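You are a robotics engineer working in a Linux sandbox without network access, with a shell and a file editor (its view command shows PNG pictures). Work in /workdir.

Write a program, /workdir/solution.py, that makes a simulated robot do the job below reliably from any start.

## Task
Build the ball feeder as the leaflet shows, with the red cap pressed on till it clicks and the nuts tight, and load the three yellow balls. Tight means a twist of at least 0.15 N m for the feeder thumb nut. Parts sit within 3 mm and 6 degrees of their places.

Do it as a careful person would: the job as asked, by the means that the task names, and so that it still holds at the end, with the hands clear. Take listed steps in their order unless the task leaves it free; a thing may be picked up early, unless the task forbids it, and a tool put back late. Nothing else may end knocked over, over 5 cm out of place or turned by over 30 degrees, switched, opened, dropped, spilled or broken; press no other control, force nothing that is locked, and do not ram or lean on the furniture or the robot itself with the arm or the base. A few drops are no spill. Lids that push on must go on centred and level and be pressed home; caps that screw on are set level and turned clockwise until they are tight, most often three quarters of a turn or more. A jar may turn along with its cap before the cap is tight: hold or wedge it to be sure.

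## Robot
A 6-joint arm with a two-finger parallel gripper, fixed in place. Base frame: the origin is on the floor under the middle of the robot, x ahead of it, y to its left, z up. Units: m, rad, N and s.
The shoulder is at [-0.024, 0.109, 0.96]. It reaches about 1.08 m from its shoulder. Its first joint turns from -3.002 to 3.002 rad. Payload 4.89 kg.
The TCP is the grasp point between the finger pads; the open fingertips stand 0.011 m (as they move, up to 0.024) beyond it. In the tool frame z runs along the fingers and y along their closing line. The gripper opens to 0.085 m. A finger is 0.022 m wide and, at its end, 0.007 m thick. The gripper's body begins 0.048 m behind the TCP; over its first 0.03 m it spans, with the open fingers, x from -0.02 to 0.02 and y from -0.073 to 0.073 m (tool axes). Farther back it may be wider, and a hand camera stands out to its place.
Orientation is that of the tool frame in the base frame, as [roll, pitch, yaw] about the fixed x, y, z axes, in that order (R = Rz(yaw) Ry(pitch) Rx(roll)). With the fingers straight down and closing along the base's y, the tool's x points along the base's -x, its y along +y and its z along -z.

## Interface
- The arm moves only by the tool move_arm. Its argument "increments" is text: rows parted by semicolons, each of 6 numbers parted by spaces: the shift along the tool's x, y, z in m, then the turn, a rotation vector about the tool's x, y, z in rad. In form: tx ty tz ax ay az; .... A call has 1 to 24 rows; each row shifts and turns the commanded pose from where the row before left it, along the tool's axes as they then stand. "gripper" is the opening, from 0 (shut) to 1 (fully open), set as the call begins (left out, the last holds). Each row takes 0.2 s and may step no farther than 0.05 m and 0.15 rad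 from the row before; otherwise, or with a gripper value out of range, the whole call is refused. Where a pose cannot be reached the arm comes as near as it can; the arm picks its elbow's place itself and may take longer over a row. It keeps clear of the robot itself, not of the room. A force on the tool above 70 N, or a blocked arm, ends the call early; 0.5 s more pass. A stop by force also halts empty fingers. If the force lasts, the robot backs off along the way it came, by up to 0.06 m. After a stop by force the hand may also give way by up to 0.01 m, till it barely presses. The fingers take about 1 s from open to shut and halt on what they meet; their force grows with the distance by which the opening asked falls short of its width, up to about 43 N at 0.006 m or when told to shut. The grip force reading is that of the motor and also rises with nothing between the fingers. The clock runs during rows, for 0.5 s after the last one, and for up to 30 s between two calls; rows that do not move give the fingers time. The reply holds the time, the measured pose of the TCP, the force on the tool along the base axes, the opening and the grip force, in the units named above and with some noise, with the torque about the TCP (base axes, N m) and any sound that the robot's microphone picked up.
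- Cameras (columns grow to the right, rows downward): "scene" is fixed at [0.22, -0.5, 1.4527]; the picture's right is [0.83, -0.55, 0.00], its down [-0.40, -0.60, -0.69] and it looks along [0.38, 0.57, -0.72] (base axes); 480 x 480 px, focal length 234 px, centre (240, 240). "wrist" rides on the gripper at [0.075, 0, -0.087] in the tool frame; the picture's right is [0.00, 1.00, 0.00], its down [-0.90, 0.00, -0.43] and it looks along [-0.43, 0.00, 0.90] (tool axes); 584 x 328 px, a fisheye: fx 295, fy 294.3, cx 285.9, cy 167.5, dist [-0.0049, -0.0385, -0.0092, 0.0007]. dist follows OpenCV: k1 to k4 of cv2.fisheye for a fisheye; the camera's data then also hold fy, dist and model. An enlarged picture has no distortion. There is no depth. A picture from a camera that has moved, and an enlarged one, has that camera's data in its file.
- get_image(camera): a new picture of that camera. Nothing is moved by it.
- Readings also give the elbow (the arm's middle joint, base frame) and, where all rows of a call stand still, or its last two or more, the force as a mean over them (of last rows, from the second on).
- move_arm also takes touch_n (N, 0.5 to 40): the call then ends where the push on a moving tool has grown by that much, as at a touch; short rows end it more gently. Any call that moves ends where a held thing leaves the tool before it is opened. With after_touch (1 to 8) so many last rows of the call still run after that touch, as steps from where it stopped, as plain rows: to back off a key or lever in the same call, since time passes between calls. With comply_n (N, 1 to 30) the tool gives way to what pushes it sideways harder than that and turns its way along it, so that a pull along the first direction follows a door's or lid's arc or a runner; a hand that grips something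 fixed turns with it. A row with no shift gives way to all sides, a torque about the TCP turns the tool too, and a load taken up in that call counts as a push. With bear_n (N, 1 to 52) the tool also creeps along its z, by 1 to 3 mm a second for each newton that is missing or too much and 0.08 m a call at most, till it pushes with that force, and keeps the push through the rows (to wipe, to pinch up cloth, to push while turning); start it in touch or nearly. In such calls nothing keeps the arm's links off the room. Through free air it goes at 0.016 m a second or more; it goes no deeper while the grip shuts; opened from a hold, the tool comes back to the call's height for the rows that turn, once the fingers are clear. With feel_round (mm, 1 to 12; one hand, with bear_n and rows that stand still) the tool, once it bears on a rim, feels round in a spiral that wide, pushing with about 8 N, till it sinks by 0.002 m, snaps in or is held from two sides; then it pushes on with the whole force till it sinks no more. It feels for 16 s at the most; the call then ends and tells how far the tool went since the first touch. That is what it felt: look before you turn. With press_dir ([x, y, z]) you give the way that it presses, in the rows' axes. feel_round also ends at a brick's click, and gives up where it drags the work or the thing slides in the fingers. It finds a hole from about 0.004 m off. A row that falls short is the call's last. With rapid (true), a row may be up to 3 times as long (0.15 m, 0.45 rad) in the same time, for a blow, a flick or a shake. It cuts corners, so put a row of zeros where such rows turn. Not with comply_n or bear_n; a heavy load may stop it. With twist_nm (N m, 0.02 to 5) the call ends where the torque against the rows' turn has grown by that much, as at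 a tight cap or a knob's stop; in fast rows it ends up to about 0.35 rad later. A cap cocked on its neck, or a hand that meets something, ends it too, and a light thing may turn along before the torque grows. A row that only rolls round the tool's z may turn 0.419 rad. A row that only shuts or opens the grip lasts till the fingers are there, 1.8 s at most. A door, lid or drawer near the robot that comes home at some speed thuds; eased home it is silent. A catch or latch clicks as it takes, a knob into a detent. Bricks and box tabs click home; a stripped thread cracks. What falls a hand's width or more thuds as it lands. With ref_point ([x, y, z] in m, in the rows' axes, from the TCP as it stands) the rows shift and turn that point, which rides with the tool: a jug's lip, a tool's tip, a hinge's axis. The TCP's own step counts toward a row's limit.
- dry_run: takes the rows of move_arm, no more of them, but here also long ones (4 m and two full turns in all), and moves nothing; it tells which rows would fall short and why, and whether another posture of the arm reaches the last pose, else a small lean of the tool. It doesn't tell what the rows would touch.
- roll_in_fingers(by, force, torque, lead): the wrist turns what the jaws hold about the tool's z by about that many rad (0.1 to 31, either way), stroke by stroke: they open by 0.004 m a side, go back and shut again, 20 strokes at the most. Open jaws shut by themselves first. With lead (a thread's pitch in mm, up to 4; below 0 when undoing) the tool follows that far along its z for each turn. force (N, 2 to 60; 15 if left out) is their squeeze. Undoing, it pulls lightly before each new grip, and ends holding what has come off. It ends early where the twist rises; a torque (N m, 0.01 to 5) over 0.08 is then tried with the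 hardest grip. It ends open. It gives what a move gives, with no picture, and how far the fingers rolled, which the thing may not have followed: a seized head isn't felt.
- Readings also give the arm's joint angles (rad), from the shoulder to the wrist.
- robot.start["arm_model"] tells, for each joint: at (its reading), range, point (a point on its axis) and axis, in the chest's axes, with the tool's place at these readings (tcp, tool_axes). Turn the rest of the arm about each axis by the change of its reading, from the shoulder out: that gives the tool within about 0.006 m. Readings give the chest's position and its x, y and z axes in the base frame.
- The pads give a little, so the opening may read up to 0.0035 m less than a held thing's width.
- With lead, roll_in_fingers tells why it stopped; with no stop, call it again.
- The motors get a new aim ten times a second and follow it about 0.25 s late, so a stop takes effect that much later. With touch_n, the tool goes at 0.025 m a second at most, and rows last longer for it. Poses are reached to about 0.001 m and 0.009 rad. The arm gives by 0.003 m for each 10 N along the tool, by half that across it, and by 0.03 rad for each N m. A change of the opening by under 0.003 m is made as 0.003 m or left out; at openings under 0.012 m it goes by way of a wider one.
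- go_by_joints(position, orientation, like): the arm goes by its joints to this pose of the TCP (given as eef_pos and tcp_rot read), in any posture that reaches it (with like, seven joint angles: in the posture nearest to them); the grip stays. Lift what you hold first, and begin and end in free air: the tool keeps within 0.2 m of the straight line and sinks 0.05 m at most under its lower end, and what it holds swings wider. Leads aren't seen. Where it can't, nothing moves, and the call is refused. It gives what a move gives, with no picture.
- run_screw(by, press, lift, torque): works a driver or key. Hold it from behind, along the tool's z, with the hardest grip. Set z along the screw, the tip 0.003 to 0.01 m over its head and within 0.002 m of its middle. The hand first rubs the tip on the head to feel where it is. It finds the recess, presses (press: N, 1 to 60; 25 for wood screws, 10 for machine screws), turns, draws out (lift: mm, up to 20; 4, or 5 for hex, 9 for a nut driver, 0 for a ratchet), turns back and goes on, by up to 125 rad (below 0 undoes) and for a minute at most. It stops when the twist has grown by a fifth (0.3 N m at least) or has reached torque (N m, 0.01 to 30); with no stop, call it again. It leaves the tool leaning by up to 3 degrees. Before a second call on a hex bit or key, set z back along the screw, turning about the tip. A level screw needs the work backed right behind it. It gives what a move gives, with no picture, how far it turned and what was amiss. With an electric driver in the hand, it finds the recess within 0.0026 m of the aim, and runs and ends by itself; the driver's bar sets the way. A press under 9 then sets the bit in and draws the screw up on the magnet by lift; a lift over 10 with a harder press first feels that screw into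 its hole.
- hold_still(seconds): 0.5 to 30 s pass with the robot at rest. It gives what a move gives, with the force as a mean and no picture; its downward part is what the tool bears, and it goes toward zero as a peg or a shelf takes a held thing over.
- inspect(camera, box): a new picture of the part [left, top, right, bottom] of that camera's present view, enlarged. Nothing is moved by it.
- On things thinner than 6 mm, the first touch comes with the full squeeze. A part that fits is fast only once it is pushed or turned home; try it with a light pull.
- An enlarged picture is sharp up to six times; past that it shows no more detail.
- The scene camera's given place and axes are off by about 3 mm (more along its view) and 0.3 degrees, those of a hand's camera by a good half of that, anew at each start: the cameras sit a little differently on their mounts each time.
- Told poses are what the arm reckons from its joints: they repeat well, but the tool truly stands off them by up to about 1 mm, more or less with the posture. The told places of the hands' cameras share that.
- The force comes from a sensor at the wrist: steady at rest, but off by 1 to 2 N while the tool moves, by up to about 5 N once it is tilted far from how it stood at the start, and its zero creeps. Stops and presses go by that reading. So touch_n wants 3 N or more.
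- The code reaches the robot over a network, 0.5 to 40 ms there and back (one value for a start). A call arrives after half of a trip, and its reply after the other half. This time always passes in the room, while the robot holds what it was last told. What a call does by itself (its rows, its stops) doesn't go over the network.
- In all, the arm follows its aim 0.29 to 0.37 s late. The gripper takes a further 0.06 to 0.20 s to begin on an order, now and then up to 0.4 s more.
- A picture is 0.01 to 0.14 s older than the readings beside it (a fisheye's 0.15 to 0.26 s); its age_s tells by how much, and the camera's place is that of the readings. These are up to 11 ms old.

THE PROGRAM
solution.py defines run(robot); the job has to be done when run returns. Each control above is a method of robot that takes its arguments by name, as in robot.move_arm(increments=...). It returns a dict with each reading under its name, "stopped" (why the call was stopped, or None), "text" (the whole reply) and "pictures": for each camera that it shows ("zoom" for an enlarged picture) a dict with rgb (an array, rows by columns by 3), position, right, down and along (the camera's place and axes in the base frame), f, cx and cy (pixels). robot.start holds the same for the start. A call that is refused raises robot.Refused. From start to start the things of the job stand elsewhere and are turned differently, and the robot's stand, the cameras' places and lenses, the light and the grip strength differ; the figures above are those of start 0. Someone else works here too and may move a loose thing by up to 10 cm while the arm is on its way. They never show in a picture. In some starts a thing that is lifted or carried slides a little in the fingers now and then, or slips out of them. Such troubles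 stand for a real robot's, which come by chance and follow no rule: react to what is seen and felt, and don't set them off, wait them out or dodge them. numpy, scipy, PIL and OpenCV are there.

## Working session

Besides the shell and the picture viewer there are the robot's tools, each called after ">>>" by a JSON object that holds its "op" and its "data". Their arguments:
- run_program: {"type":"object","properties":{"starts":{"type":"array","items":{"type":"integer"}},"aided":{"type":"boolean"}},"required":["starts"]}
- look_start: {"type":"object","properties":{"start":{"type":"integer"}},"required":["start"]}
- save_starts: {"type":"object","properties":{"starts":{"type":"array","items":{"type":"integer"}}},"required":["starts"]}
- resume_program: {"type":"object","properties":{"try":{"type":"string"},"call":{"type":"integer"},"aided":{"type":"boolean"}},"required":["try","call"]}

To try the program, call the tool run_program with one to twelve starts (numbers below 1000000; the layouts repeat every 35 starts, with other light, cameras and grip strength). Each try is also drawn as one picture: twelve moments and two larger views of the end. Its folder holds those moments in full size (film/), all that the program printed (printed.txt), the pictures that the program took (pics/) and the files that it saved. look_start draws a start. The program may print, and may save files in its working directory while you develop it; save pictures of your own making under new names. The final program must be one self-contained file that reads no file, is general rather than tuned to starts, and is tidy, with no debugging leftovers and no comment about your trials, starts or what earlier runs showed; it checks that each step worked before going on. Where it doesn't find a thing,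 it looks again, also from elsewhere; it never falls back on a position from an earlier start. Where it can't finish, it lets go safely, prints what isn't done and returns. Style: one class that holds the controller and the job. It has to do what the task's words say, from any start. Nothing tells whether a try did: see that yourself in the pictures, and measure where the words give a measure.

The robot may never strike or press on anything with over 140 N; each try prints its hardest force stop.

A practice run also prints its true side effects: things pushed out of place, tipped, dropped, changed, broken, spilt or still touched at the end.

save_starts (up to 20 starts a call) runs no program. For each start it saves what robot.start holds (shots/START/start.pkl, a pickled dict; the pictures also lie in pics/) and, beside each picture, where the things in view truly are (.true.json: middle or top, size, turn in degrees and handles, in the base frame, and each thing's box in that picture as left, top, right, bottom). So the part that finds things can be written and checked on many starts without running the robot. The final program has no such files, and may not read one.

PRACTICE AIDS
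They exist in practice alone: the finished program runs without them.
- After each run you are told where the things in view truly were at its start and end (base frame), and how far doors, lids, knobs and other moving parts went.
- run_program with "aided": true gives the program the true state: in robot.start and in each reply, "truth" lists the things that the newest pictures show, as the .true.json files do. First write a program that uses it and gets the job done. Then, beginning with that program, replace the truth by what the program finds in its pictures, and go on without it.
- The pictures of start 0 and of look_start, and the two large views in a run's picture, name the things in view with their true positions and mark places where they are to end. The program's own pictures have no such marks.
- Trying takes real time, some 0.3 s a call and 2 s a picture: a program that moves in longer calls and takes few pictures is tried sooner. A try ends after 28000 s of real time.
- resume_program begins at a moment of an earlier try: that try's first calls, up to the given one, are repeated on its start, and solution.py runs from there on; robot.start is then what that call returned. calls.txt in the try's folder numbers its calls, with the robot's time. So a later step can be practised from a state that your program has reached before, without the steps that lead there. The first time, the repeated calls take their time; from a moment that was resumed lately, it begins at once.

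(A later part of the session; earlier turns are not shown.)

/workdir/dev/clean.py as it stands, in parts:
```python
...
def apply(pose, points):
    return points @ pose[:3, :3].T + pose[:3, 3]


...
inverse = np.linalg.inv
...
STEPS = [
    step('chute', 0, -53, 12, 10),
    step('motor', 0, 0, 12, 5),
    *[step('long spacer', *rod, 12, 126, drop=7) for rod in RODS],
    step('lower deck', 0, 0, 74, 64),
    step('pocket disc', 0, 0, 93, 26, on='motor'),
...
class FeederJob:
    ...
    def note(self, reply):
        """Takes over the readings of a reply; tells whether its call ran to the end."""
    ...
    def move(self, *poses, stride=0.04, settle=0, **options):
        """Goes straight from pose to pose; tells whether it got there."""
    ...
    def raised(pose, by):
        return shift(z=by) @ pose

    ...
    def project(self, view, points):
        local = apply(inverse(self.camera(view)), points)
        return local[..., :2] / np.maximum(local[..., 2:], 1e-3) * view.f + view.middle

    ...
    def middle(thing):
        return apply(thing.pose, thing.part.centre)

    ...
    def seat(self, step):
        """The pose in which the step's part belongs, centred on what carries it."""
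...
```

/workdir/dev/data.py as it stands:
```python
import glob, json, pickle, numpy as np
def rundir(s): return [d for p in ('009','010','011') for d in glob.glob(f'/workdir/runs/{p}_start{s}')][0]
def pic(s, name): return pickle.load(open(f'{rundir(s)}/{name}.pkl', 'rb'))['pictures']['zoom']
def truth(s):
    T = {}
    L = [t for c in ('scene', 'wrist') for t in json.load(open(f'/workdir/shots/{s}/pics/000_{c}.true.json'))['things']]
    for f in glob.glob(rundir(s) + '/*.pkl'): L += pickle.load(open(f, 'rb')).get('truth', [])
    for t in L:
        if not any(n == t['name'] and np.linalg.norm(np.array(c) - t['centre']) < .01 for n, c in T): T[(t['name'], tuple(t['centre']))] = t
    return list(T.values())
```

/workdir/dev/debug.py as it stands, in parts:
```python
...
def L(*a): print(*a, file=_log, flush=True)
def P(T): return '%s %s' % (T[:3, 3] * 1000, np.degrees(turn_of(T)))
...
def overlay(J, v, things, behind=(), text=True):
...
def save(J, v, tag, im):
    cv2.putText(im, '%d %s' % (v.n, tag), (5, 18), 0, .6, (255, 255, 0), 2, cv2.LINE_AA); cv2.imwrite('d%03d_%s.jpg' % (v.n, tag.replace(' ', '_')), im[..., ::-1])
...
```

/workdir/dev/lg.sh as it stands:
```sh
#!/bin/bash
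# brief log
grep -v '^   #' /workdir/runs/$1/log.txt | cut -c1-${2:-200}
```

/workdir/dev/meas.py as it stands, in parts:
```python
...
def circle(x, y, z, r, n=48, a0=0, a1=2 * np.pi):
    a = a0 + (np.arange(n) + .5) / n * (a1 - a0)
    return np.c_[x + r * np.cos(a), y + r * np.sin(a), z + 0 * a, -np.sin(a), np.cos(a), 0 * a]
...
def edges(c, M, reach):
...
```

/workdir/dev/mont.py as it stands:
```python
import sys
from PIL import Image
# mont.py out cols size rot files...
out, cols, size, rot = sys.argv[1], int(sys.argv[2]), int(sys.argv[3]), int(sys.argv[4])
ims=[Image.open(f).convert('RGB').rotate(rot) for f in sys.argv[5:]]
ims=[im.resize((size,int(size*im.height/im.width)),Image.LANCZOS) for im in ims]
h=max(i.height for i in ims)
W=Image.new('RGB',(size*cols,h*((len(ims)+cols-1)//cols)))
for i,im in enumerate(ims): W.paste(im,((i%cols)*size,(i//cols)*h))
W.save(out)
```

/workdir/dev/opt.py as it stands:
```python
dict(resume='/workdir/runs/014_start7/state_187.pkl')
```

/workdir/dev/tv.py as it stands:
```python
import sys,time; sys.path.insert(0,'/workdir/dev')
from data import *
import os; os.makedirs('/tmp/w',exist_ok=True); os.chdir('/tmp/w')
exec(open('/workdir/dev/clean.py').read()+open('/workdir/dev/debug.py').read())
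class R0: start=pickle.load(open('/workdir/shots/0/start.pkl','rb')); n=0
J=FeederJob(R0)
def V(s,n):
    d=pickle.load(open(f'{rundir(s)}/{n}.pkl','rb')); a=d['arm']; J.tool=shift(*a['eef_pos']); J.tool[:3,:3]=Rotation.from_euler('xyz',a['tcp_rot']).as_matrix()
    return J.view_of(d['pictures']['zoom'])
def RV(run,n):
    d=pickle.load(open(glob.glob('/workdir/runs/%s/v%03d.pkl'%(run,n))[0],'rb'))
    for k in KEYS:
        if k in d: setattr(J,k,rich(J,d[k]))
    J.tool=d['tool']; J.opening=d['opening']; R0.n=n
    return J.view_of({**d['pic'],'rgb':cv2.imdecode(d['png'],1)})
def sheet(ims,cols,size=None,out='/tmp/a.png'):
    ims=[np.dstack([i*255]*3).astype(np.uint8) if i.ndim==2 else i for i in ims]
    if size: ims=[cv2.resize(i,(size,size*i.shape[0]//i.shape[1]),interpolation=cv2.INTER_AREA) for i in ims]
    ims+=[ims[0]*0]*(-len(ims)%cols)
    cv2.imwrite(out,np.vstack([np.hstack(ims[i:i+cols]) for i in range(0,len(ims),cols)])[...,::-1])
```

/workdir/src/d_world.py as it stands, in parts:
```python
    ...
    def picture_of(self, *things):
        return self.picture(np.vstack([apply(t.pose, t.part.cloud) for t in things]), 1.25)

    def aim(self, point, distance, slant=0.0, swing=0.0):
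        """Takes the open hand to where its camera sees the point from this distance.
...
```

>>> {"op": "resume_program", "data": {"try": "014_start7", "call": 187}}

```text
start 7: the program ran to its end; ended at 762 s after 233 calls; force stops 0; side effects: feeder nut2 is still touched; picture: runs/019_start7/film.png
truly, at the start (base frame, m): feeder base middle [0.718, 0.25, 0.809], turned -90.0 degrees; gear motor middle [0.804, 0.645, 0.801], turned -37.0 degrees; ball chute middle [0.631, 0.032, 0.764], turned 98.0 degrees; lower deck middle [0.618, 0.46, 0.757], turned -90.0 degrees; pocket disc middle [0.578, 0.654, 0.757], turned -166.0 degrees; top deck middle [0.798, 0.46, 0.756], turned -90.0 degrees; short spacer middle [0.714, 0.148, 0.756], turned 167.0 degrees; feeder ball middle [0.624, -0.133, 0.768], turned -93.0 degrees; long spacer middle [0.81, 0.048, 0.779], turned -93.0 degrees; feeder ball middle [0.698, -0.136, 0.768], turned -93.0 degrees; long spacer middle [0.807, -0.002, 0.779], turned -93.0 degrees; feeder ball middle [0.772, -0.14, 0.768], turned -93.0 degrees; feeder tube middle [0.801, -0.069, 0.788], turned -93.0 degrees; loading collar middle [0.711, -0.069, 0.761], turned -93.0 degrees; feeder thumb nut middle [0.702, 0.074, 0.756], turned -170.0 degrees; feeder thumb nut middle [0.826, -0.142, 0.756], turned -14.0 degrees
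truly, at the end (base frame, m): feeder base middle [0.718, 0.249, 0.809], turned -89.0 degrees; ball chute middle [0.666, 0.248, 0.768], turned -89.0 degrees; lower deck middle [0.718, 0.257, 0.823], turned -89.0 degrees; pocket disc middle [0.718, 0.249, 0.842], turned 179.0 degrees; top deck middle [0.717, 0.257, 0.867], turned -89.0 degrees; short spacer middle [0.57, 0.152, 0.747], turned 100.0 degrees; feeder ball middle [0.624, -0.133, 0.768], turned -93.0 degrees; feeder ball middle [0.698, -0.136, 0.768], turned -93.0 degrees; feeder ball middle [0.772, -0.14, 0.768], turned -93.0 degrees; feeder tube middle [0.801, -0.069, 0.788], turned -93.0 degrees; loading collar middle [0.711, -0.069, 0.761], turned -93.0 degrees; feeder thumb nut middle [0.644, 0.475, 0.756], turned -155.0 degrees; feeder thumb nut middle [0.826, -0.142, 0.756], turned -14.0 degrees; feeder thumb nut middle [0.783, 0.213, 0.89], turned 114.0 degrees; shaft cap middle [0.718, 0.249, 0.858], turned -96.0 degrees; ball feeder leaflet middle [1.026, 0.339, 0.873], turned -98.0 degrees
the short spacer is no longer where it was
the fingers did not close on the short spacer
the short spacer is no longer where it was
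the top deck slipped out of the fingers
```

```bash
cd /workdir && dev/lg.sh 019_start7; grep heard runs/019_start7/log.txt | cut -c1-250
```

```text
STEP 7 cap after call 187 wall 173
  scan 189 0.6s ball 3.77, ball 3.68, cap 3.67, nut 3.51, collar 3.36
  tri cap True view 191 mid [598.29 -71.21 753.6 ] foot 7.6 tilt 1.1 share 0.88 ex 0.92
  plan cap 1.7s cost 0.79 lean 8 take [  1.87   6.83 -19.52] put [  1.98   7.73 -14.96]
  fit take cap view 194 share 0.84 moved [ 0.02  0.6  -0.03] [ 0.01 -0.   -0.21] 
  align 1 calls, miss [-0.21 -0.3  -0.22] [-1.9  -4.34 -6.29]
  inhand cap view 201 share 0.91 ex 0.76 moved [-0.49  0.66  0.92] [-0.35 -0.13 -0.55]
  fit check_base base view 202 share 0.74 moved [-0.14  0.24 -0.02] [ 0.   -0.    0.03] 
  align 0 calls, miss [ 0.29 -0.22 -0.81] [ 2.23  0.5  -2.87]
  lower left 0.0
  fit confirm cap view 207 share 0.83 moved [-0.1  -0.52  0.03] [-0.04 -0.19  0.08] 
STEP 8 short spacer after call 216 wall 279
  scan 218 0.7s short spacer 3.72, collar 3.72, short spacer 3.65, ball 3.58, nut 3.56, nut 3.52, short spacer 2.77
  tri short spacer True view 220 mid [714.19   8.17 768.6 ] foot 8.2 tilt 0.0 share 0.95 ex 0.80
  plan short spacer 1.4s cost 0.63 lean 8 take [ 0.35  7.99 -2.49] put [  3.9    6.93 -29.88]
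  fit take short spacer view 222 share 0.97 moved [-0.24  0.44 -0.02] [-0.02 -0.02 -0.08] 
  align 1 calls, miss [-0.47  0.31 -0.53] [ 1.32  3.28 -3.39]
  inhand short spacer view 229 share 0.72 ex 0.46 moved [-0.13  0.1   0.47] [ 0.12 -0.42  0.12]
  fit check_base base view 230 share 0.64 moved [-0.21 -0.09 -0.15] [-0.   -0.    0.04] 
  align 0 calls, miss [ 0.17  0.05 -1.11] [-0.78  6.03  1.6 ]
  lower left -0.1
  fit confirm short spacer view 235 share 0.95 moved [ 0.12  0.47 -0.01] [ 0.02  0.01 -0.07] 
STEP 9 short spacer after call 235 wall 335
  scan 237 0.5s short spacer 3.71, nut 3.53, short spacer 3.27, tube 2.79
  tri short spacer True view 239 mid [754.1   51.75 768.6 ] foot 8.2 tilt 0.0 share 0.81 ex 0.77
  plan short spacer 1.4s cost 0.62 lean 8 take [ 0.3   7.99 -2.16] put [-8.08 -0.03 90.17]
  fit take short spacer view 242 share 0.94 moved [ 0.13 -0.18 -0.01] [-0.02 -0.01 -0.08] 
  align 0 calls, miss [ 0.24  0.08 -0.74] [ 0.01 -1.64 -5.58]
  inhand short spacer view 248 share 0.69 ex 0.49 moved [-1.89 -0.89  3.37] [-0.19  0.84 -0.25]
  fit check_base base view 249 share 0.71 moved [ 0.47 -0.37  0.04] [-0.   0.  -0.1] 
  align 2 calls, miss [-0.17  0.4   0.59] [-2.11 -0.4  -6.38]
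  lower left -2.9
  fit confirm short spacer view 259 share 0.92 moved [-1.15  0.51 -0.  ] [-0.01 -0.05  0.18] 
STEP 10 short spacer after call 259 wall 520
  scan 261 0.3s nut 3.60, short spacer 3.33
  tri short spacer True view 263 mid [715.01 136.37 755.14] foot -5.6 tilt 3.6 share 0.51 ex 0.40
  plan short spacer 1.1s cost 0.69 lean -8 take [ 3.23 -3.31 55.86] put [ 3.93 -6.93 30.07]
  fit take short spacer view 266 share 0.19 moved [-0.05  0.49 -0.  ] [ 0.   -0.    0.08] 
MISHAP the short spacer is no longer where it was
STEP 10 short spacer after call 267 wall 535
  scan 269 0.3s nut 3.56, short spacer 3.26
  tri short spacer True view 271 mid [715.77 148.52 752.53] foot 2.4 tilt 79.6 share 0.54 ex 0.46
  plan short spacer 0.2s None
  scan 274 1.0s top deck 3.36, tube 2.39, tube 2.34
  scan 276 0.8s nut 3.45, short spacer 3.36
  scan 278 0.8s collar 3.63, nut 3.51, short spacer 3.35, tube 2.33
  spot [644.7  476.74 739.6 ]
  scan 280 0.3s nut 3.62, short spacer 3.28
  tri short spacer True view 282 mid [715.52 148.48 755.06] foot 2.8 tilt 72.4 share 0.59 ex 0.65
  plan short spacer 0.5s None
  scan 285 0.4s nut 3.46, short spacer 3.23
  tri nut True view 287 mid [702.46  74.05 755.6 ] foot 8.2 tilt 0.0 share 0.78 ex 0.74
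  plan nut 0.3s cost 0.12 lean 0 take [-0.   -0.   35.22] put [-0. -0. 30.]
  fit take nut view 290 share 0.56 moved [-0.31 -0.03  0.  ] [ 0.    0.   -0.17] 
  align 2 calls, miss [0.15 0.37 0.11] [ 6.23  4.36 -0.81]
  inhand nut view 298 share 0.50 ex 0.40 moved [-0.63 -0.17  0.73] [ 0.08 -1.55  0.07]
  align 1 calls, miss [-0.04  0.79 -0.25] [4.26 1.31 4.73]
  lower left 9.6
  scan 306 0.2s short spacer 3.25
  tri short spacer True view 308 mid [715.29 147.39 753.29] foot 5.2 tilt 86.2 share 0.60 ex 0.31
  plan short spacer 0.4s cost 4.29 lean -55 take [ 38.46  -5.01 -97.42] put [ 38.87 -38.83  45.1 ]
  fit take short spacer view 312 share 0.51 moved [-0.81  1.13 -0.01] [ 0.   -0.    3.19] 
  align 1 calls, miss [-0.1   0.43 -0.43] [ 4.83 -1.62  3.92]
MISHAP the fingers did not close on the short spacer
STEP 10 short spacer after call 319 wall 669
  scan 321 0.2s short spacer 2.95
  tri short spacer True view 323 mid [708.11 144.37 754.09] foot -7.2 tilt 11.2 share 0.47 ex 0.24
  plan short spacer 1.2s cost 0.95 lean -8 take [   0.19    9.97 -104.51] put [ 3.93 -6.93 30.07]
  fit take short spacer view 326 share 0.19 moved [0.27 0.32 0.  ] [-0.   -0.   -0.11] 
MISHAP the short spacer is no longer where it was
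STEP 10 short spacer after call 327 wall 690
  scan 329 0.2s short spacer 2.89, short spacer 2.81
  tri short spacer True view 331 mid [703.76 159.79 756.68] foot -4.3 tilt 6.9 share 0.52 ex 0.30
  plan short spacer 1.4s cost 1.56 lean 8 take [  8.26   9.93 -67.52] put [   3.93   -6.93 -149.93]
  fit take short spacer view 334 share 0.35 moved [ 0.35 -0.4  -0.  ] [-0.    0.01  0.22] 
  align 1 calls, miss [ 0.44  0.45 -0.15] [0.44 4.46 0.1 ]
  inhand short spacer view 341 share 0.37 ex 0.09 moved [-0.15 -0.16 -0.33] [0.6  0.29 0.73]
  fit check_base base view 342 share 0.69 moved [ 0.29  0.86 -0.18] [-0.    0.   -0.02] 
  align 3 calls, miss [0.18 0.42 0.11] [-3.24  5.65 -0.27]
  lower left -26.3
  fit confirm short spacer view 361 share 0.13 moved [-0.63 -0.37 -0.01] [-0.07  0.03  0.06] 
  fit confirm short spacer view 363 share 0.48 moved [0.51 1.92 0.  ] [-0.06 -0.02  0.11] 
STEP 11 top deck after call 363 wall 984
  scan 366 0.8s top deck 3.62
  tri top deck True view 368 mid [798.8  452.31 756.1 ] foot 8.5 tilt 0.0 share 0.85 ex 0.79
  plan top deck 0.2s cost 0.48 lean 0 take [ -0.     0.   -29.87] put [ -0.08  -0.   -29.96]
  fit take top deck view 372 share 0.87 moved [-0.29  0.63 -0.1 ] [-0.01  0.01  0.01] 
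  align 0 calls, miss [ 0.01  0.62 -0.95] [-1.63  1.03  0.5 ]
MISHAP the top deck slipped out of the fingers
STEP 11 top deck after call 377 wall 1028
  scan 379 0.6s ball 3.70, ball 3.67, ball 3.66, nut 3.56, nut 3.54, collar 3.45, tube 3.11
  scan 381 0.9s top deck 3.50, nut 3.47
  scan 383 1.1s top deck 3.61
  tri top deck True view 385 mid [801.39 449.96 756.1 ] foot 8.5 tilt 0.0 share 0.90 ex 0.81
  plan top deck 0.2s cost 0.43 lean 0 take [ -0.    0.  -31.9] put [ -0.08  -0.   -29.96]
  fit take top deck view 388 share 0.88 moved [-0.23  0.37 -0.12] [-0.01  0.02 -0.03] 
  align 1 calls, miss [-0.11 -0.21 -0.68] [ 1.96  2.53 -3.64]
  inhand top deck view 395 share 0.87 ex 0.59 moved [0.15 1.45 0.2 ] [ 0.23 -0.03 -0.29]
  fit check_base base view 396 share 0.87 moved [-0.36 -1.35 -0.06] [-0.   -0.    1.09] 
  align 0 calls, miss [ 0.08  0.16 -0.15] [-2.76  3.28 -2.62]
  lower left -0.6
  fit confirm top deck view 401 share 0.51 moved [ 0.2   0.24 -0.08] [ 0.38  0.02 -0.97] 
STEP 12 nut after call 401 wall 1105
  scan 403 0.4s ball 3.73, collar 3.65, ball 3.64, nut 3.57
  tri nut True view 405 mid [639.22 -72.4  755.6 ] foot 8.2 tilt 0.0 share 0.73 ex 0.68
  plan nut 0.4s cost 0.42 lean 0 take [-0.    0.   37.32] put [-0.08 -0.   16.13]
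  fit take nut view 408 share 0.57 moved [-0.14  0.4   0.02] [-0.   -0.01 -0.27] 
  align 1 calls, miss [-0.28  0.08  0.33] [ 2.82  2.08 -3.94]
  inhand nut view 415 share 0.56 ex 0.37 moved [-0.23  0.15  0.39] [ 0.09 -0.99  0.02]
  fit check_base base view 416 share 0.64 moved [-0.16 -0.16  0.03] [-0.   -0.    0.32] 
  align 3 calls, miss [ 0.62  0.24 -0.6 ] [-1.78  6.49 -3.08]
END calls 420 wall 1149
   #210 t364 move  n=7 p=[719.6 250.6 887.8] F=[-1.7, 0.0, 9.9] M=[0.0, 0.09, 0.01] w=0.0 g=33  {'heard': 'snap'}
```

```bash
cd /workdir && awk '/#209 /,/#216 /' runs/019_start7/log.txt | cut -c1-170; awk '/#245 /,/#258 /' runs/019_start7/log.txt | cut -c1-250; awk '/#373 /,/#378 /' runs/019_start7/log.txt | cut -c1-250; python dev/mont.py /tmp/a.png 4 400 0 runs/019_start7/d{229,248,261,263,266,271,282,308,312,341,363,395}*.jpg
```

```text
   #209 t362 move  n=3 p=[719.5 250.4 891.8] F=[-0.4, 0.4, -0.1] M=[-0.07, -0.05, 0.0] w=0.0 g=35  
   #210 t364 move  n=7 p=[719.6 250.6 887.8] F=[-1.7, 0.0, 9.9] M=[0.0, 0.09, 0.01] w=0.0 g=33  {'heard': 'snap'}
   #211 t366 move  n=4 p=[719.5 250.4 887.7] F=[-1.5, 0.6, 15.8] M=[0.05, 0.12, 0.01] w=0.0 g=33  
   #212 t367 move  n=4 p=[719.6 250.4 887.6] F=[-2.9, 0.5, 21.2] M=[0.06, 0.15, 0.02] w=0.0 g=32  
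   #213 t369 move  n=4 p=[719.7 250.4 887.5] F=[-4.5, 0.2, 26.9] M=[0.03, 0.18, 0.03] w=0.0 g=33  
   #214 t370 move  n=4 p=[719.9 250.4 887.5] F=[-5.6, 0.0, 33.3] M=[0.03, 0.24, 0.03] w=0.0 g=33  
   #215 t372 move  n=4 p=[720.1 250.4 887.5] F=[-6.7, -0.6, 38.9] M=[0.06, 0.27, 0.03] w=0.0 g=33  
   #216 t374 move  n=8 p=[718.9 249.9 928.5] F=[-0.1, -0.7, 0.1] M=[0.1, -0.02, -0.01] w=0.0 g=35  
   #245 t424 move  n=5 p=[756.1  51.3 824.3] F=[-0.4, 0.0, -0.5] M=[0.0, -0.05, -0.03] w=14.8 g=43  
   #246 t426 move  n=5 p=[755.9  51.4 941.6] F=[-0.5, 0.5, -0.8] M=[-0.09, -0.06, -0.01] w=14.8 g=42  
   #247 t430 move  n=17 p=[717.  327.  941.7] F=[-0.3, -0.8, -0.2] M=[0.14, -0.07, 0.01] w=14.8 g=43  
  inhand short spacer view 248 share 0.69 ex 0.49 moved [-1.89 -0.89  3.37] [-0.19  0.84 -0.25]
  fit check_base base view 249 share 0.71 moved [ 0.47 -0.37  0.04] [-0.   0.  -0.1] 
   #250 t432 move {'touch_n': 5} n=3 p=[716.9 324.1 937.1] F=[0.0, 0.0, -0.3] M=[-0.01, -0.01, 0.01] w=14.8 g=42  
   #251 t432 move  n=1 p=[717.4 325.  935.6] F=[-0.1, -0.2, 0.2] M=[0.03, -0.04, 0.01] w=14.8 g=43  
   #252 t433 move  n=1 p=[718.1 324.1 935.5] F=[0.1, -0.4, 0.1] M=[0.06, -0.01, 0.0] w=14.8 g=43  
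  align 2 calls, miss [-0.17  0.4   0.59] [-2.11 -0.4  -6.38]
   #253 t437 move {'touch_n': 7} n=24 p=[717.7 324.9 916.7] F=[-0.4, 0.1, -1.0] M=[0.19, 0.05, 0.02] w=14.8 g=43 stopped in row 14: the force on the tool {'stopped in row 14': "the force on the tool changed by as much as was asked; the commanded pose
   #254 t438 hold {'seconds': 0.6} n=1 p=[717.9 324.8 917.1] F=[-1.4, 1.9, -0.4] M=[0.15, 0.14, 0.0] w=14.8 g=43  
   #255 t463 move {'bear_n': 6, 'feel_round': 3, 'press_dir': [-0.1217, 0.0016, 0.9926]} n=2 p=[716.8 327.  870.2] F=[1.0, -0.7, 0.3] M=[0.1, -0.02, 0.01] w=14.8 g=43  {'the tool went since the first touch': [-0.0012, 0.0014, -0.0001]}
   #256 t464 move {'touch_n': 7} n=1 p=[716.7 327.1 870.2] F=[2.4, -1.4, -0.6] M=[-0.1, -0.03, -0.01] w=14.8 g=42  
  lower left -2.9
   #257 t465 move {'gripper': 0.29} n=2 p=[716.1 327.1 869.8] F=[0.5, 0.1, 0.1] M=[0.01, 0.07, -0.01] w=24.8 g=0  
   #258 t467 move  n=6 p=[716.  330.5 914.9] F=[0.9, -0.6, -0.6] M=[0.07, 0.11, -0.02] w=24.8 g=0  
   #373 t686 move {'touch_n': 4} n=9 p=[798.8 412.2 776. ] F=[-0.4, -0.7, 0.4] M=[0.1, -0.07, 0.0] w=66.2 g=0  
   #374 t687 move {'gripper': 0.0} n=2 p=[798.8 412.3 776.1] F=[-0.5, -0.7, 1.4] M=[0.08, 0.04, 0.01] w=55.9 g=42  
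   #375 t690 move  n=5 p=[798.9 412.3 800.9] F=[-0.5, -0.6, -0.3] M=[0.08, -0.05, -0.01] w=21.8 g=1 stopped in row 5: the held thing left the tool; the commanded pose is now the measured one {'stopped in row 5': 'the held thing left the tool; the com
   #376 t691 hold {'seconds': 0.6} n=1 p=[798.9 412.3 800.9] F=[-0.3, -0.4, -0.3] M=[0.06, -0.04, -0.02] w=0.0 g=35  
MISHAP the top deck slipped out of the fingers
   #377 t694 move  n=12 p=[798.2 412.5 914.7] F=[0.1, -0.7, -0.3] M=[0.09, 0.02, -0.01] w=0.0 g=34  
STEP 11 top deck after call 377 wall 1028
   #378 t698 move {'gripper': 1.0} n=17 p=[ 678.2   -8.  1209.5] F=[-0.1, -0.4, -0.2] M=[0.07, -0.01, -0.01] w=85.1 g=0  
```

View /tmp/a.png

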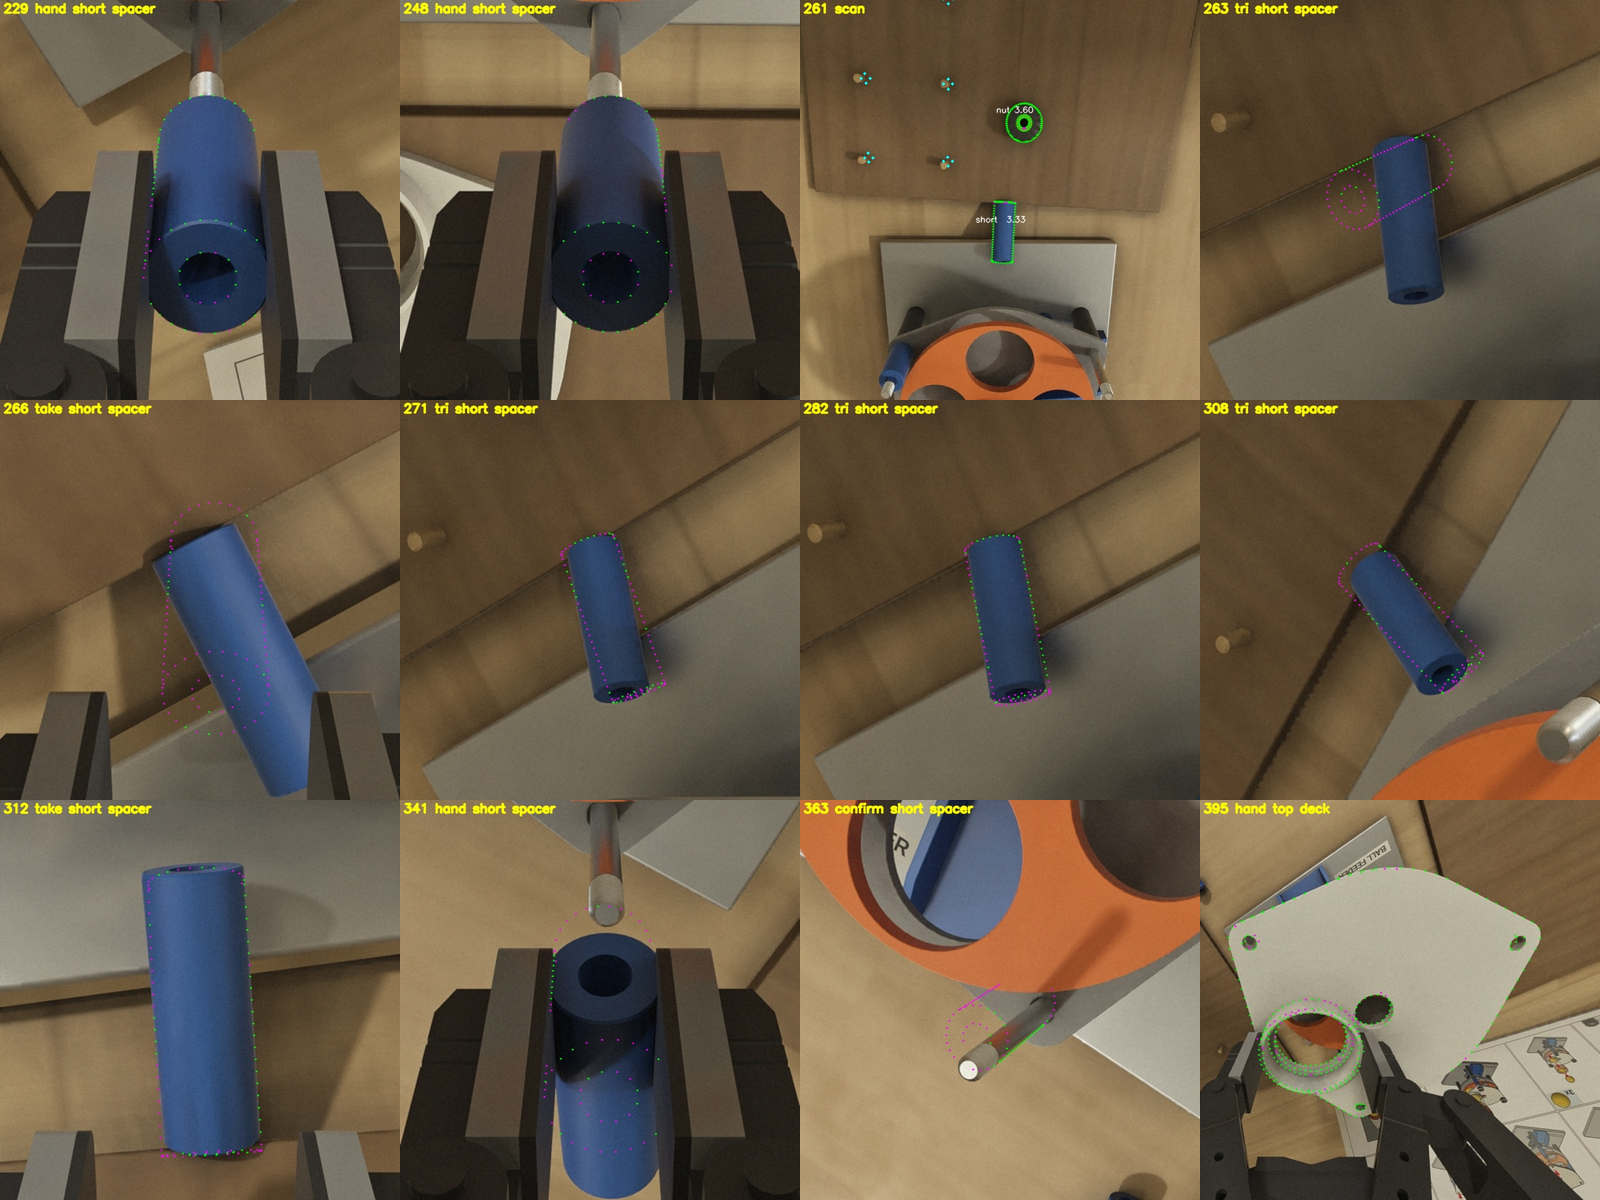

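```bash
cd /workdir && python dev/mont.py /tmp/a.png 3 520 0 runs/019_start7/d{249,396,401,408,415,416}*.jpg
```

```text
(no output)
```

View /tmp/a.png

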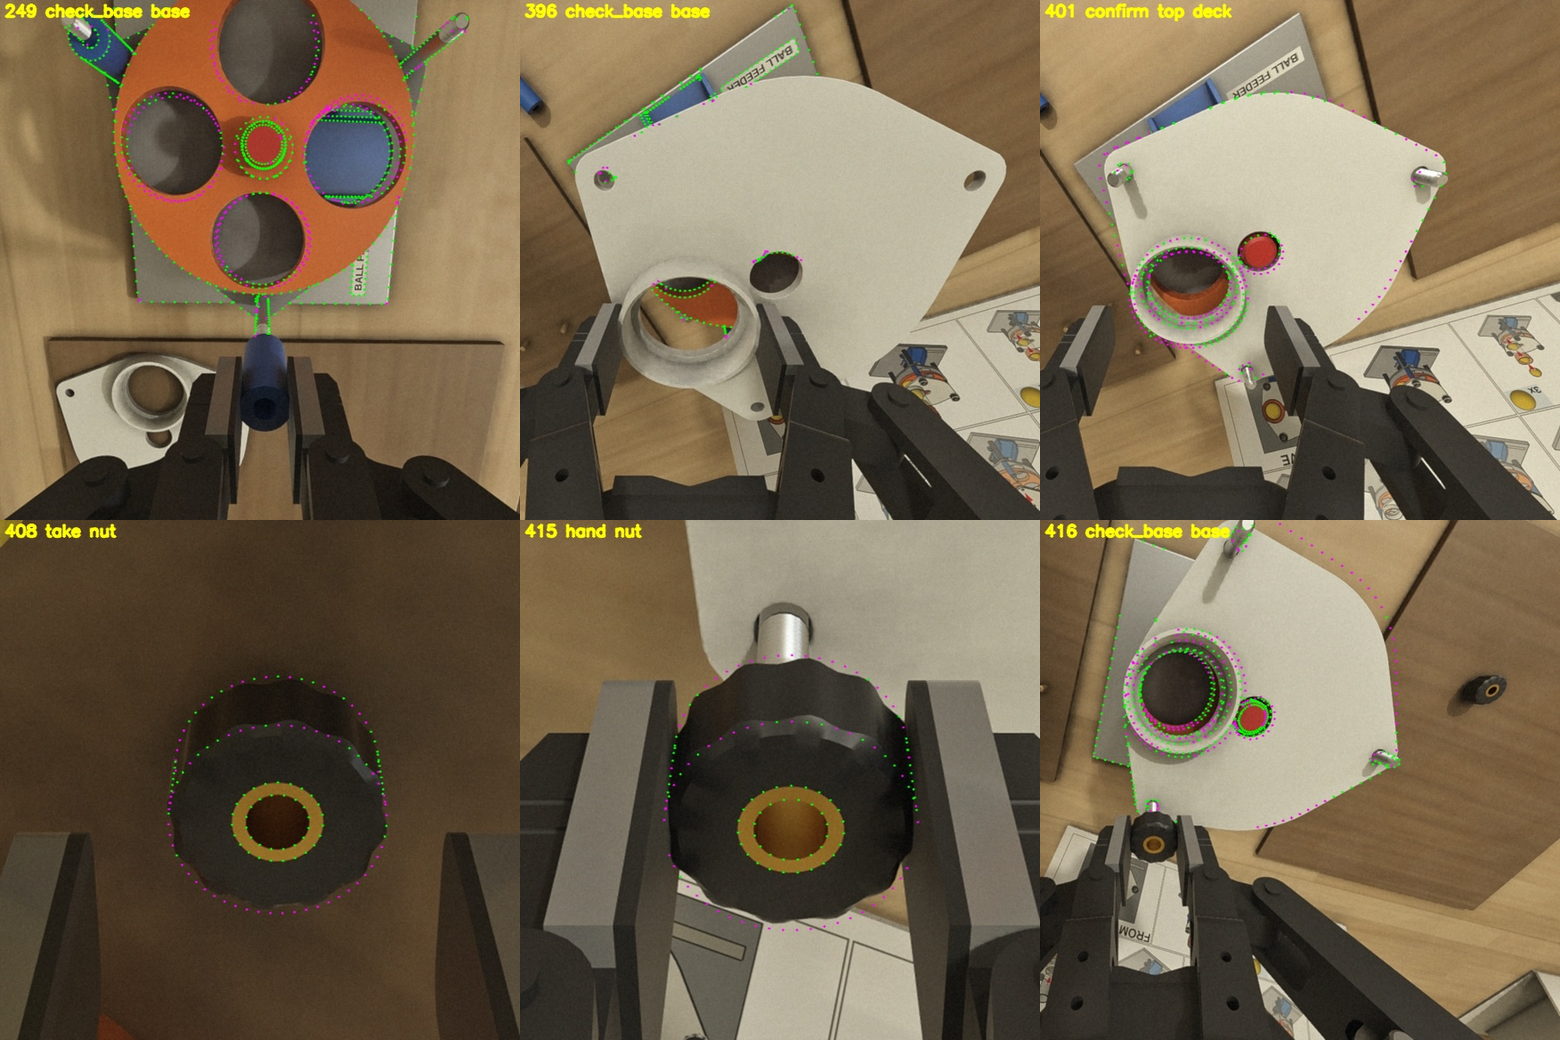

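```bash
cd /workdir && cat > /tmp/x.py <<'E'
exec(open('/workdir/dev/tv.py').read())
ims=[]
for n in (401,416):
    v=RV('019_start7',n)
    T=J.built if n==416 else [Record(part=J.parts['top deck'],pose=J.seat(STEPS[11]))]
    im=v.rgb.copy()
    t=T[-1]
    print(t.part.name, P(inverse(J.built[0].pose)@t.pose))
    for u,w in J.project(v,apply(t.pose,t.part.edges[:,:3])): cv2.circle(im,(int(u),int(w)),1,(255,0,0),-1)
    ims.append(im)
sheet(ims,2)
E
python /tmp/x.py
```

```text
top deck [  0.  -0. 121.] [ 0.  0. -0.]
top deck [ -0.24   0.21 120.92] [-0.01  0.38 -0.97]
```

View /tmp/a.png

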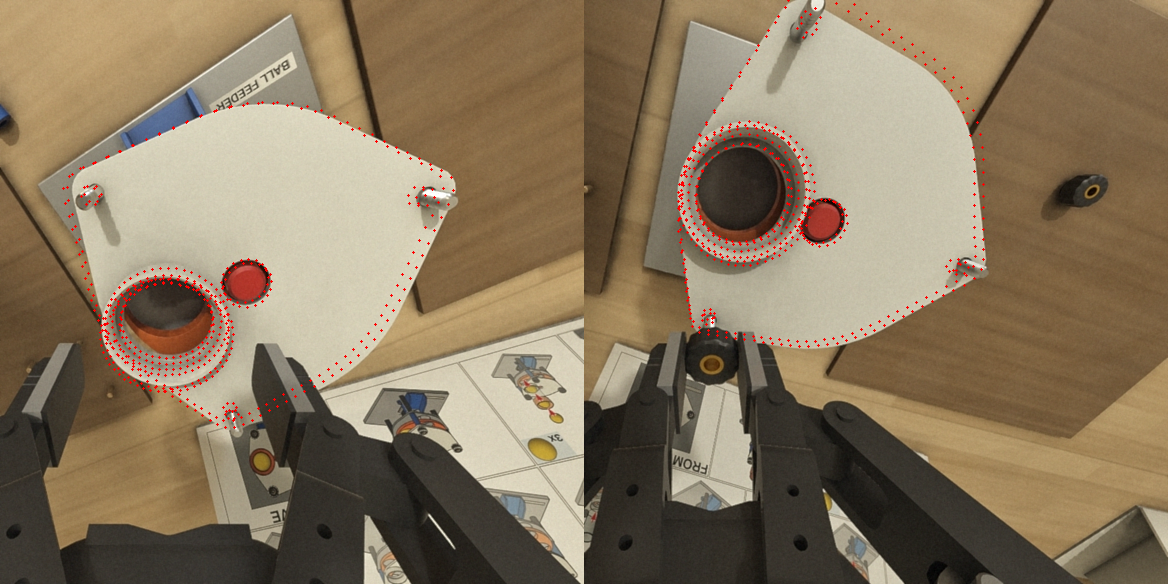

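```bash
cd /workdir && cat > dev/s1.py <<'E'
step=STEPS[12]
goal=J.raised(J.order,-(step.lead_in+0.004))
def shot(tag):
    t=Record(part=J.parts['nut'],pose=J.raised(J.seat(step),J.tool[2,3]-goal[2,3]))
    v=J.picture_of(t); save(J,v,tag,overlay(J,v,[t]))
J.move(goal,stride=0.0012,touch_n=4)
L('left %.1f'%((J.tool[2,3]-goal[2,3])*1000)); shot('touch')
J.held=None
for by in (3,6,31,31,31):
    J.note(robot.roll_in_fingers(by=by,lead=1.0,torque=0.25,force=15))
    L('left %.1f'%((J.tool[2,3]-goal[2,3])*1000), J.reply['stopped'], J.reply['tcp_rot']); shot('roll')
    if J.reply['stopped']: break
J.order=J.tool
J.move(J.raised(J.order,0.04),settle=2)
t=Record(part=J.parts['nut'],pose=J.seat(step))
J.aim(J.middle(t),0.2,slant=0.9); v=J.picture_of(t); save(J,v,'side',overlay(J,v,[t]))
raise KeyboardInterrupt
E
echo "dict(resume='/workdir/runs/019_start7/state_420.pkl', script='/workdir/dev/s1.py')" > dev/opt.py
```

```text
(no output)
```

>>> {"op": "resume_program", "data": {"try": "019_start7", "call": 420}}

```text
start 7: the program ran to its end; ended at 739 s after 1 calls; force stops 1, the hardest at 70 N; side effects: none; picture: runs/020_start7/film.png
truly, at the start (base frame, m): feeder base middle [0.718, 0.25, 0.809], turned -90.0 degrees; gear motor middle [0.804, 0.645, 0.801], turned -37.0 degrees; ball chute middle [0.631, 0.032, 0.764], turned 98.0 degrees; lower deck middle [0.618, 0.46, 0.757], turned -90.0 degrees; pocket disc middle [0.578, 0.654, 0.757], turned -166.0 degrees; top deck middle [0.798, 0.46, 0.756], turned -90.0 degrees; short spacer middle [0.714, 0.148, 0.756], turned 167.0 degrees; feeder ball middle [0.624, -0.133, 0.768], turned -93.0 degrees; long spacer middle [0.81, 0.048, 0.779], turned -93.0 degrees; feeder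 ball middle [0.698, -0.136, 0.768], turned -93.0 degrees; long spacer middle [0.807, -0.002, 0.779], turned -93.0 degrees; feeder ball middle [0.772, -0.14, 0.768], turned -93.0 degrees; feeder tube middle [0.801, -0.069, 0.788], turned -93.0 degrees; loading collar middle [0.711, -0.069, 0.761], turned -93.0 degrees; feeder thumb nut middle [0.702, 0.074, 0.756], turned -170.0 degrees; feeder thumb nut middle [0.826, -0.142, 0.756], turned -14.0 degrees
truly, at the end (base frame, m): feeder base middle [0.718, 0.25, 0.809], turned -90.0 degrees; ball chute middle [0.665, 0.25, 0.768], turned -90.0 degrees; lower deck middle [0.718, 0.259, 0.823], turned -90.0 degrees; pocket disc middle [0.718, 0.251, 0.842], turned 177.0 degrees; top deck middle [0.798, 0.46, 0.756], turned -90.0 degrees; long spacer middle [0.653, 0.213, 0.783], turned -95.0 degrees; short spacer middle [0.708, 0.14, 0.757], turned -165.0 degrees; feeder ball middle [0.624, -0.133, 0.768], turned -93.0 degrees; short spacer middle [0.718, 0.325, 0.84], turned 0.0 degrees; feeder ball middle [0.698, -0.137, 0.768], turned -93.0 degrees; long spacer middle [0.782, 0.213, 0.783], turned -14.0 degrees; short spacer middle [0.782, 0.214, 0.84], turned -23.0 degrees; feeder ball middle [0.772, -0.14, 0.768], turned -93.0 degrees; feeder tube middle [0.801, -0.07, 0.788], turned -93.0 degrees; loading collar middle [0.702, -0.061, 0.761], turned -90.0 degrees; feeder thumb nut middle [0.644, 0.476, 0.756], turned -175.0 degrees
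Traceback (most recent call last):
  File "solution.py", line 1404, in run
    if OPT.get('script'): exec(open(OPT['script']).read(), {**globals(), 'J': J, 'robot': J.robot})
                          ~~~~^^^^^^^^^^^^^^^^^^^^^^^^^^^^^^^^^^^^^^^^^^^^^^^^^^^^^^^^^^^^^^^^^^^^^
  File "<string>", line 6, in <module>
  File "solution.py", line 269, in move
    finished = self.send([np.r_[c[:3, 3], turn_of(c)] for c in changes] + [np.zeros(6)] * settle, **options)
  File "solution.py", line 223, in send
    raise RuntimeError(f'the {name} slipped out of the fingers')
RuntimeError: the nut slipped out of the fingers
```

```bash
cd /workdir; cat runs/020_start7/log.txt | cut -c1-630;  python dev/mont.py /tmp/a.png 4 390 0 runs/020_start7/d*.jpg
```

```text
   #421 t739 move {'touch_n': 4} n=14 p=[806.5 191.6 935.7] F=[0.1, -0.3, -0.3] M=[0.04, 0.03, -0.01] w=0.0 g=33  {'stops so far': '1, the hardest at 70 N'}
Traceback (most recent call last):
  File "solution.py", line 1404, in run
    if OPT.get('script'): exec(open(OPT['script']).read(), {**globals(), 'J': J, 'robot': J.robot})
                          ~~~~^^^^^^^^^^^^^^^^^^^^^^^^^^^^^^^^^^^^^^^^^^^^^^^^^^^^^^^^^^^^^^^^^^^^^
  File "<string>", line 6, in <module>
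  File "solution.py", line 269, in move
    finished = self.send([np.r_[c[:3, 3], turn_of(c)] for c in changes] + [np.zeros(6)] * settle, **options)
  File "solution.py", line 223, in send
    raise RuntimeError(f'the {name} slipped out of the fingers')
RuntimeError: the nut slipped out of the fingers

END calls 421 wall 630Traceback (most recent call last):
  File "/workdir/dev/mont.py", line 5, in <module>
    ims=[Image.open(f).convert('RGB').rotate(rot) for f in sys.argv[5:]]
         ~~~~~~~~~~^^^
    fp = builtins.open(filename, "rb")
FileNotFoundError: [Errno 2] No such file or directory: 'runs/020_start7/d*.jpg'
```

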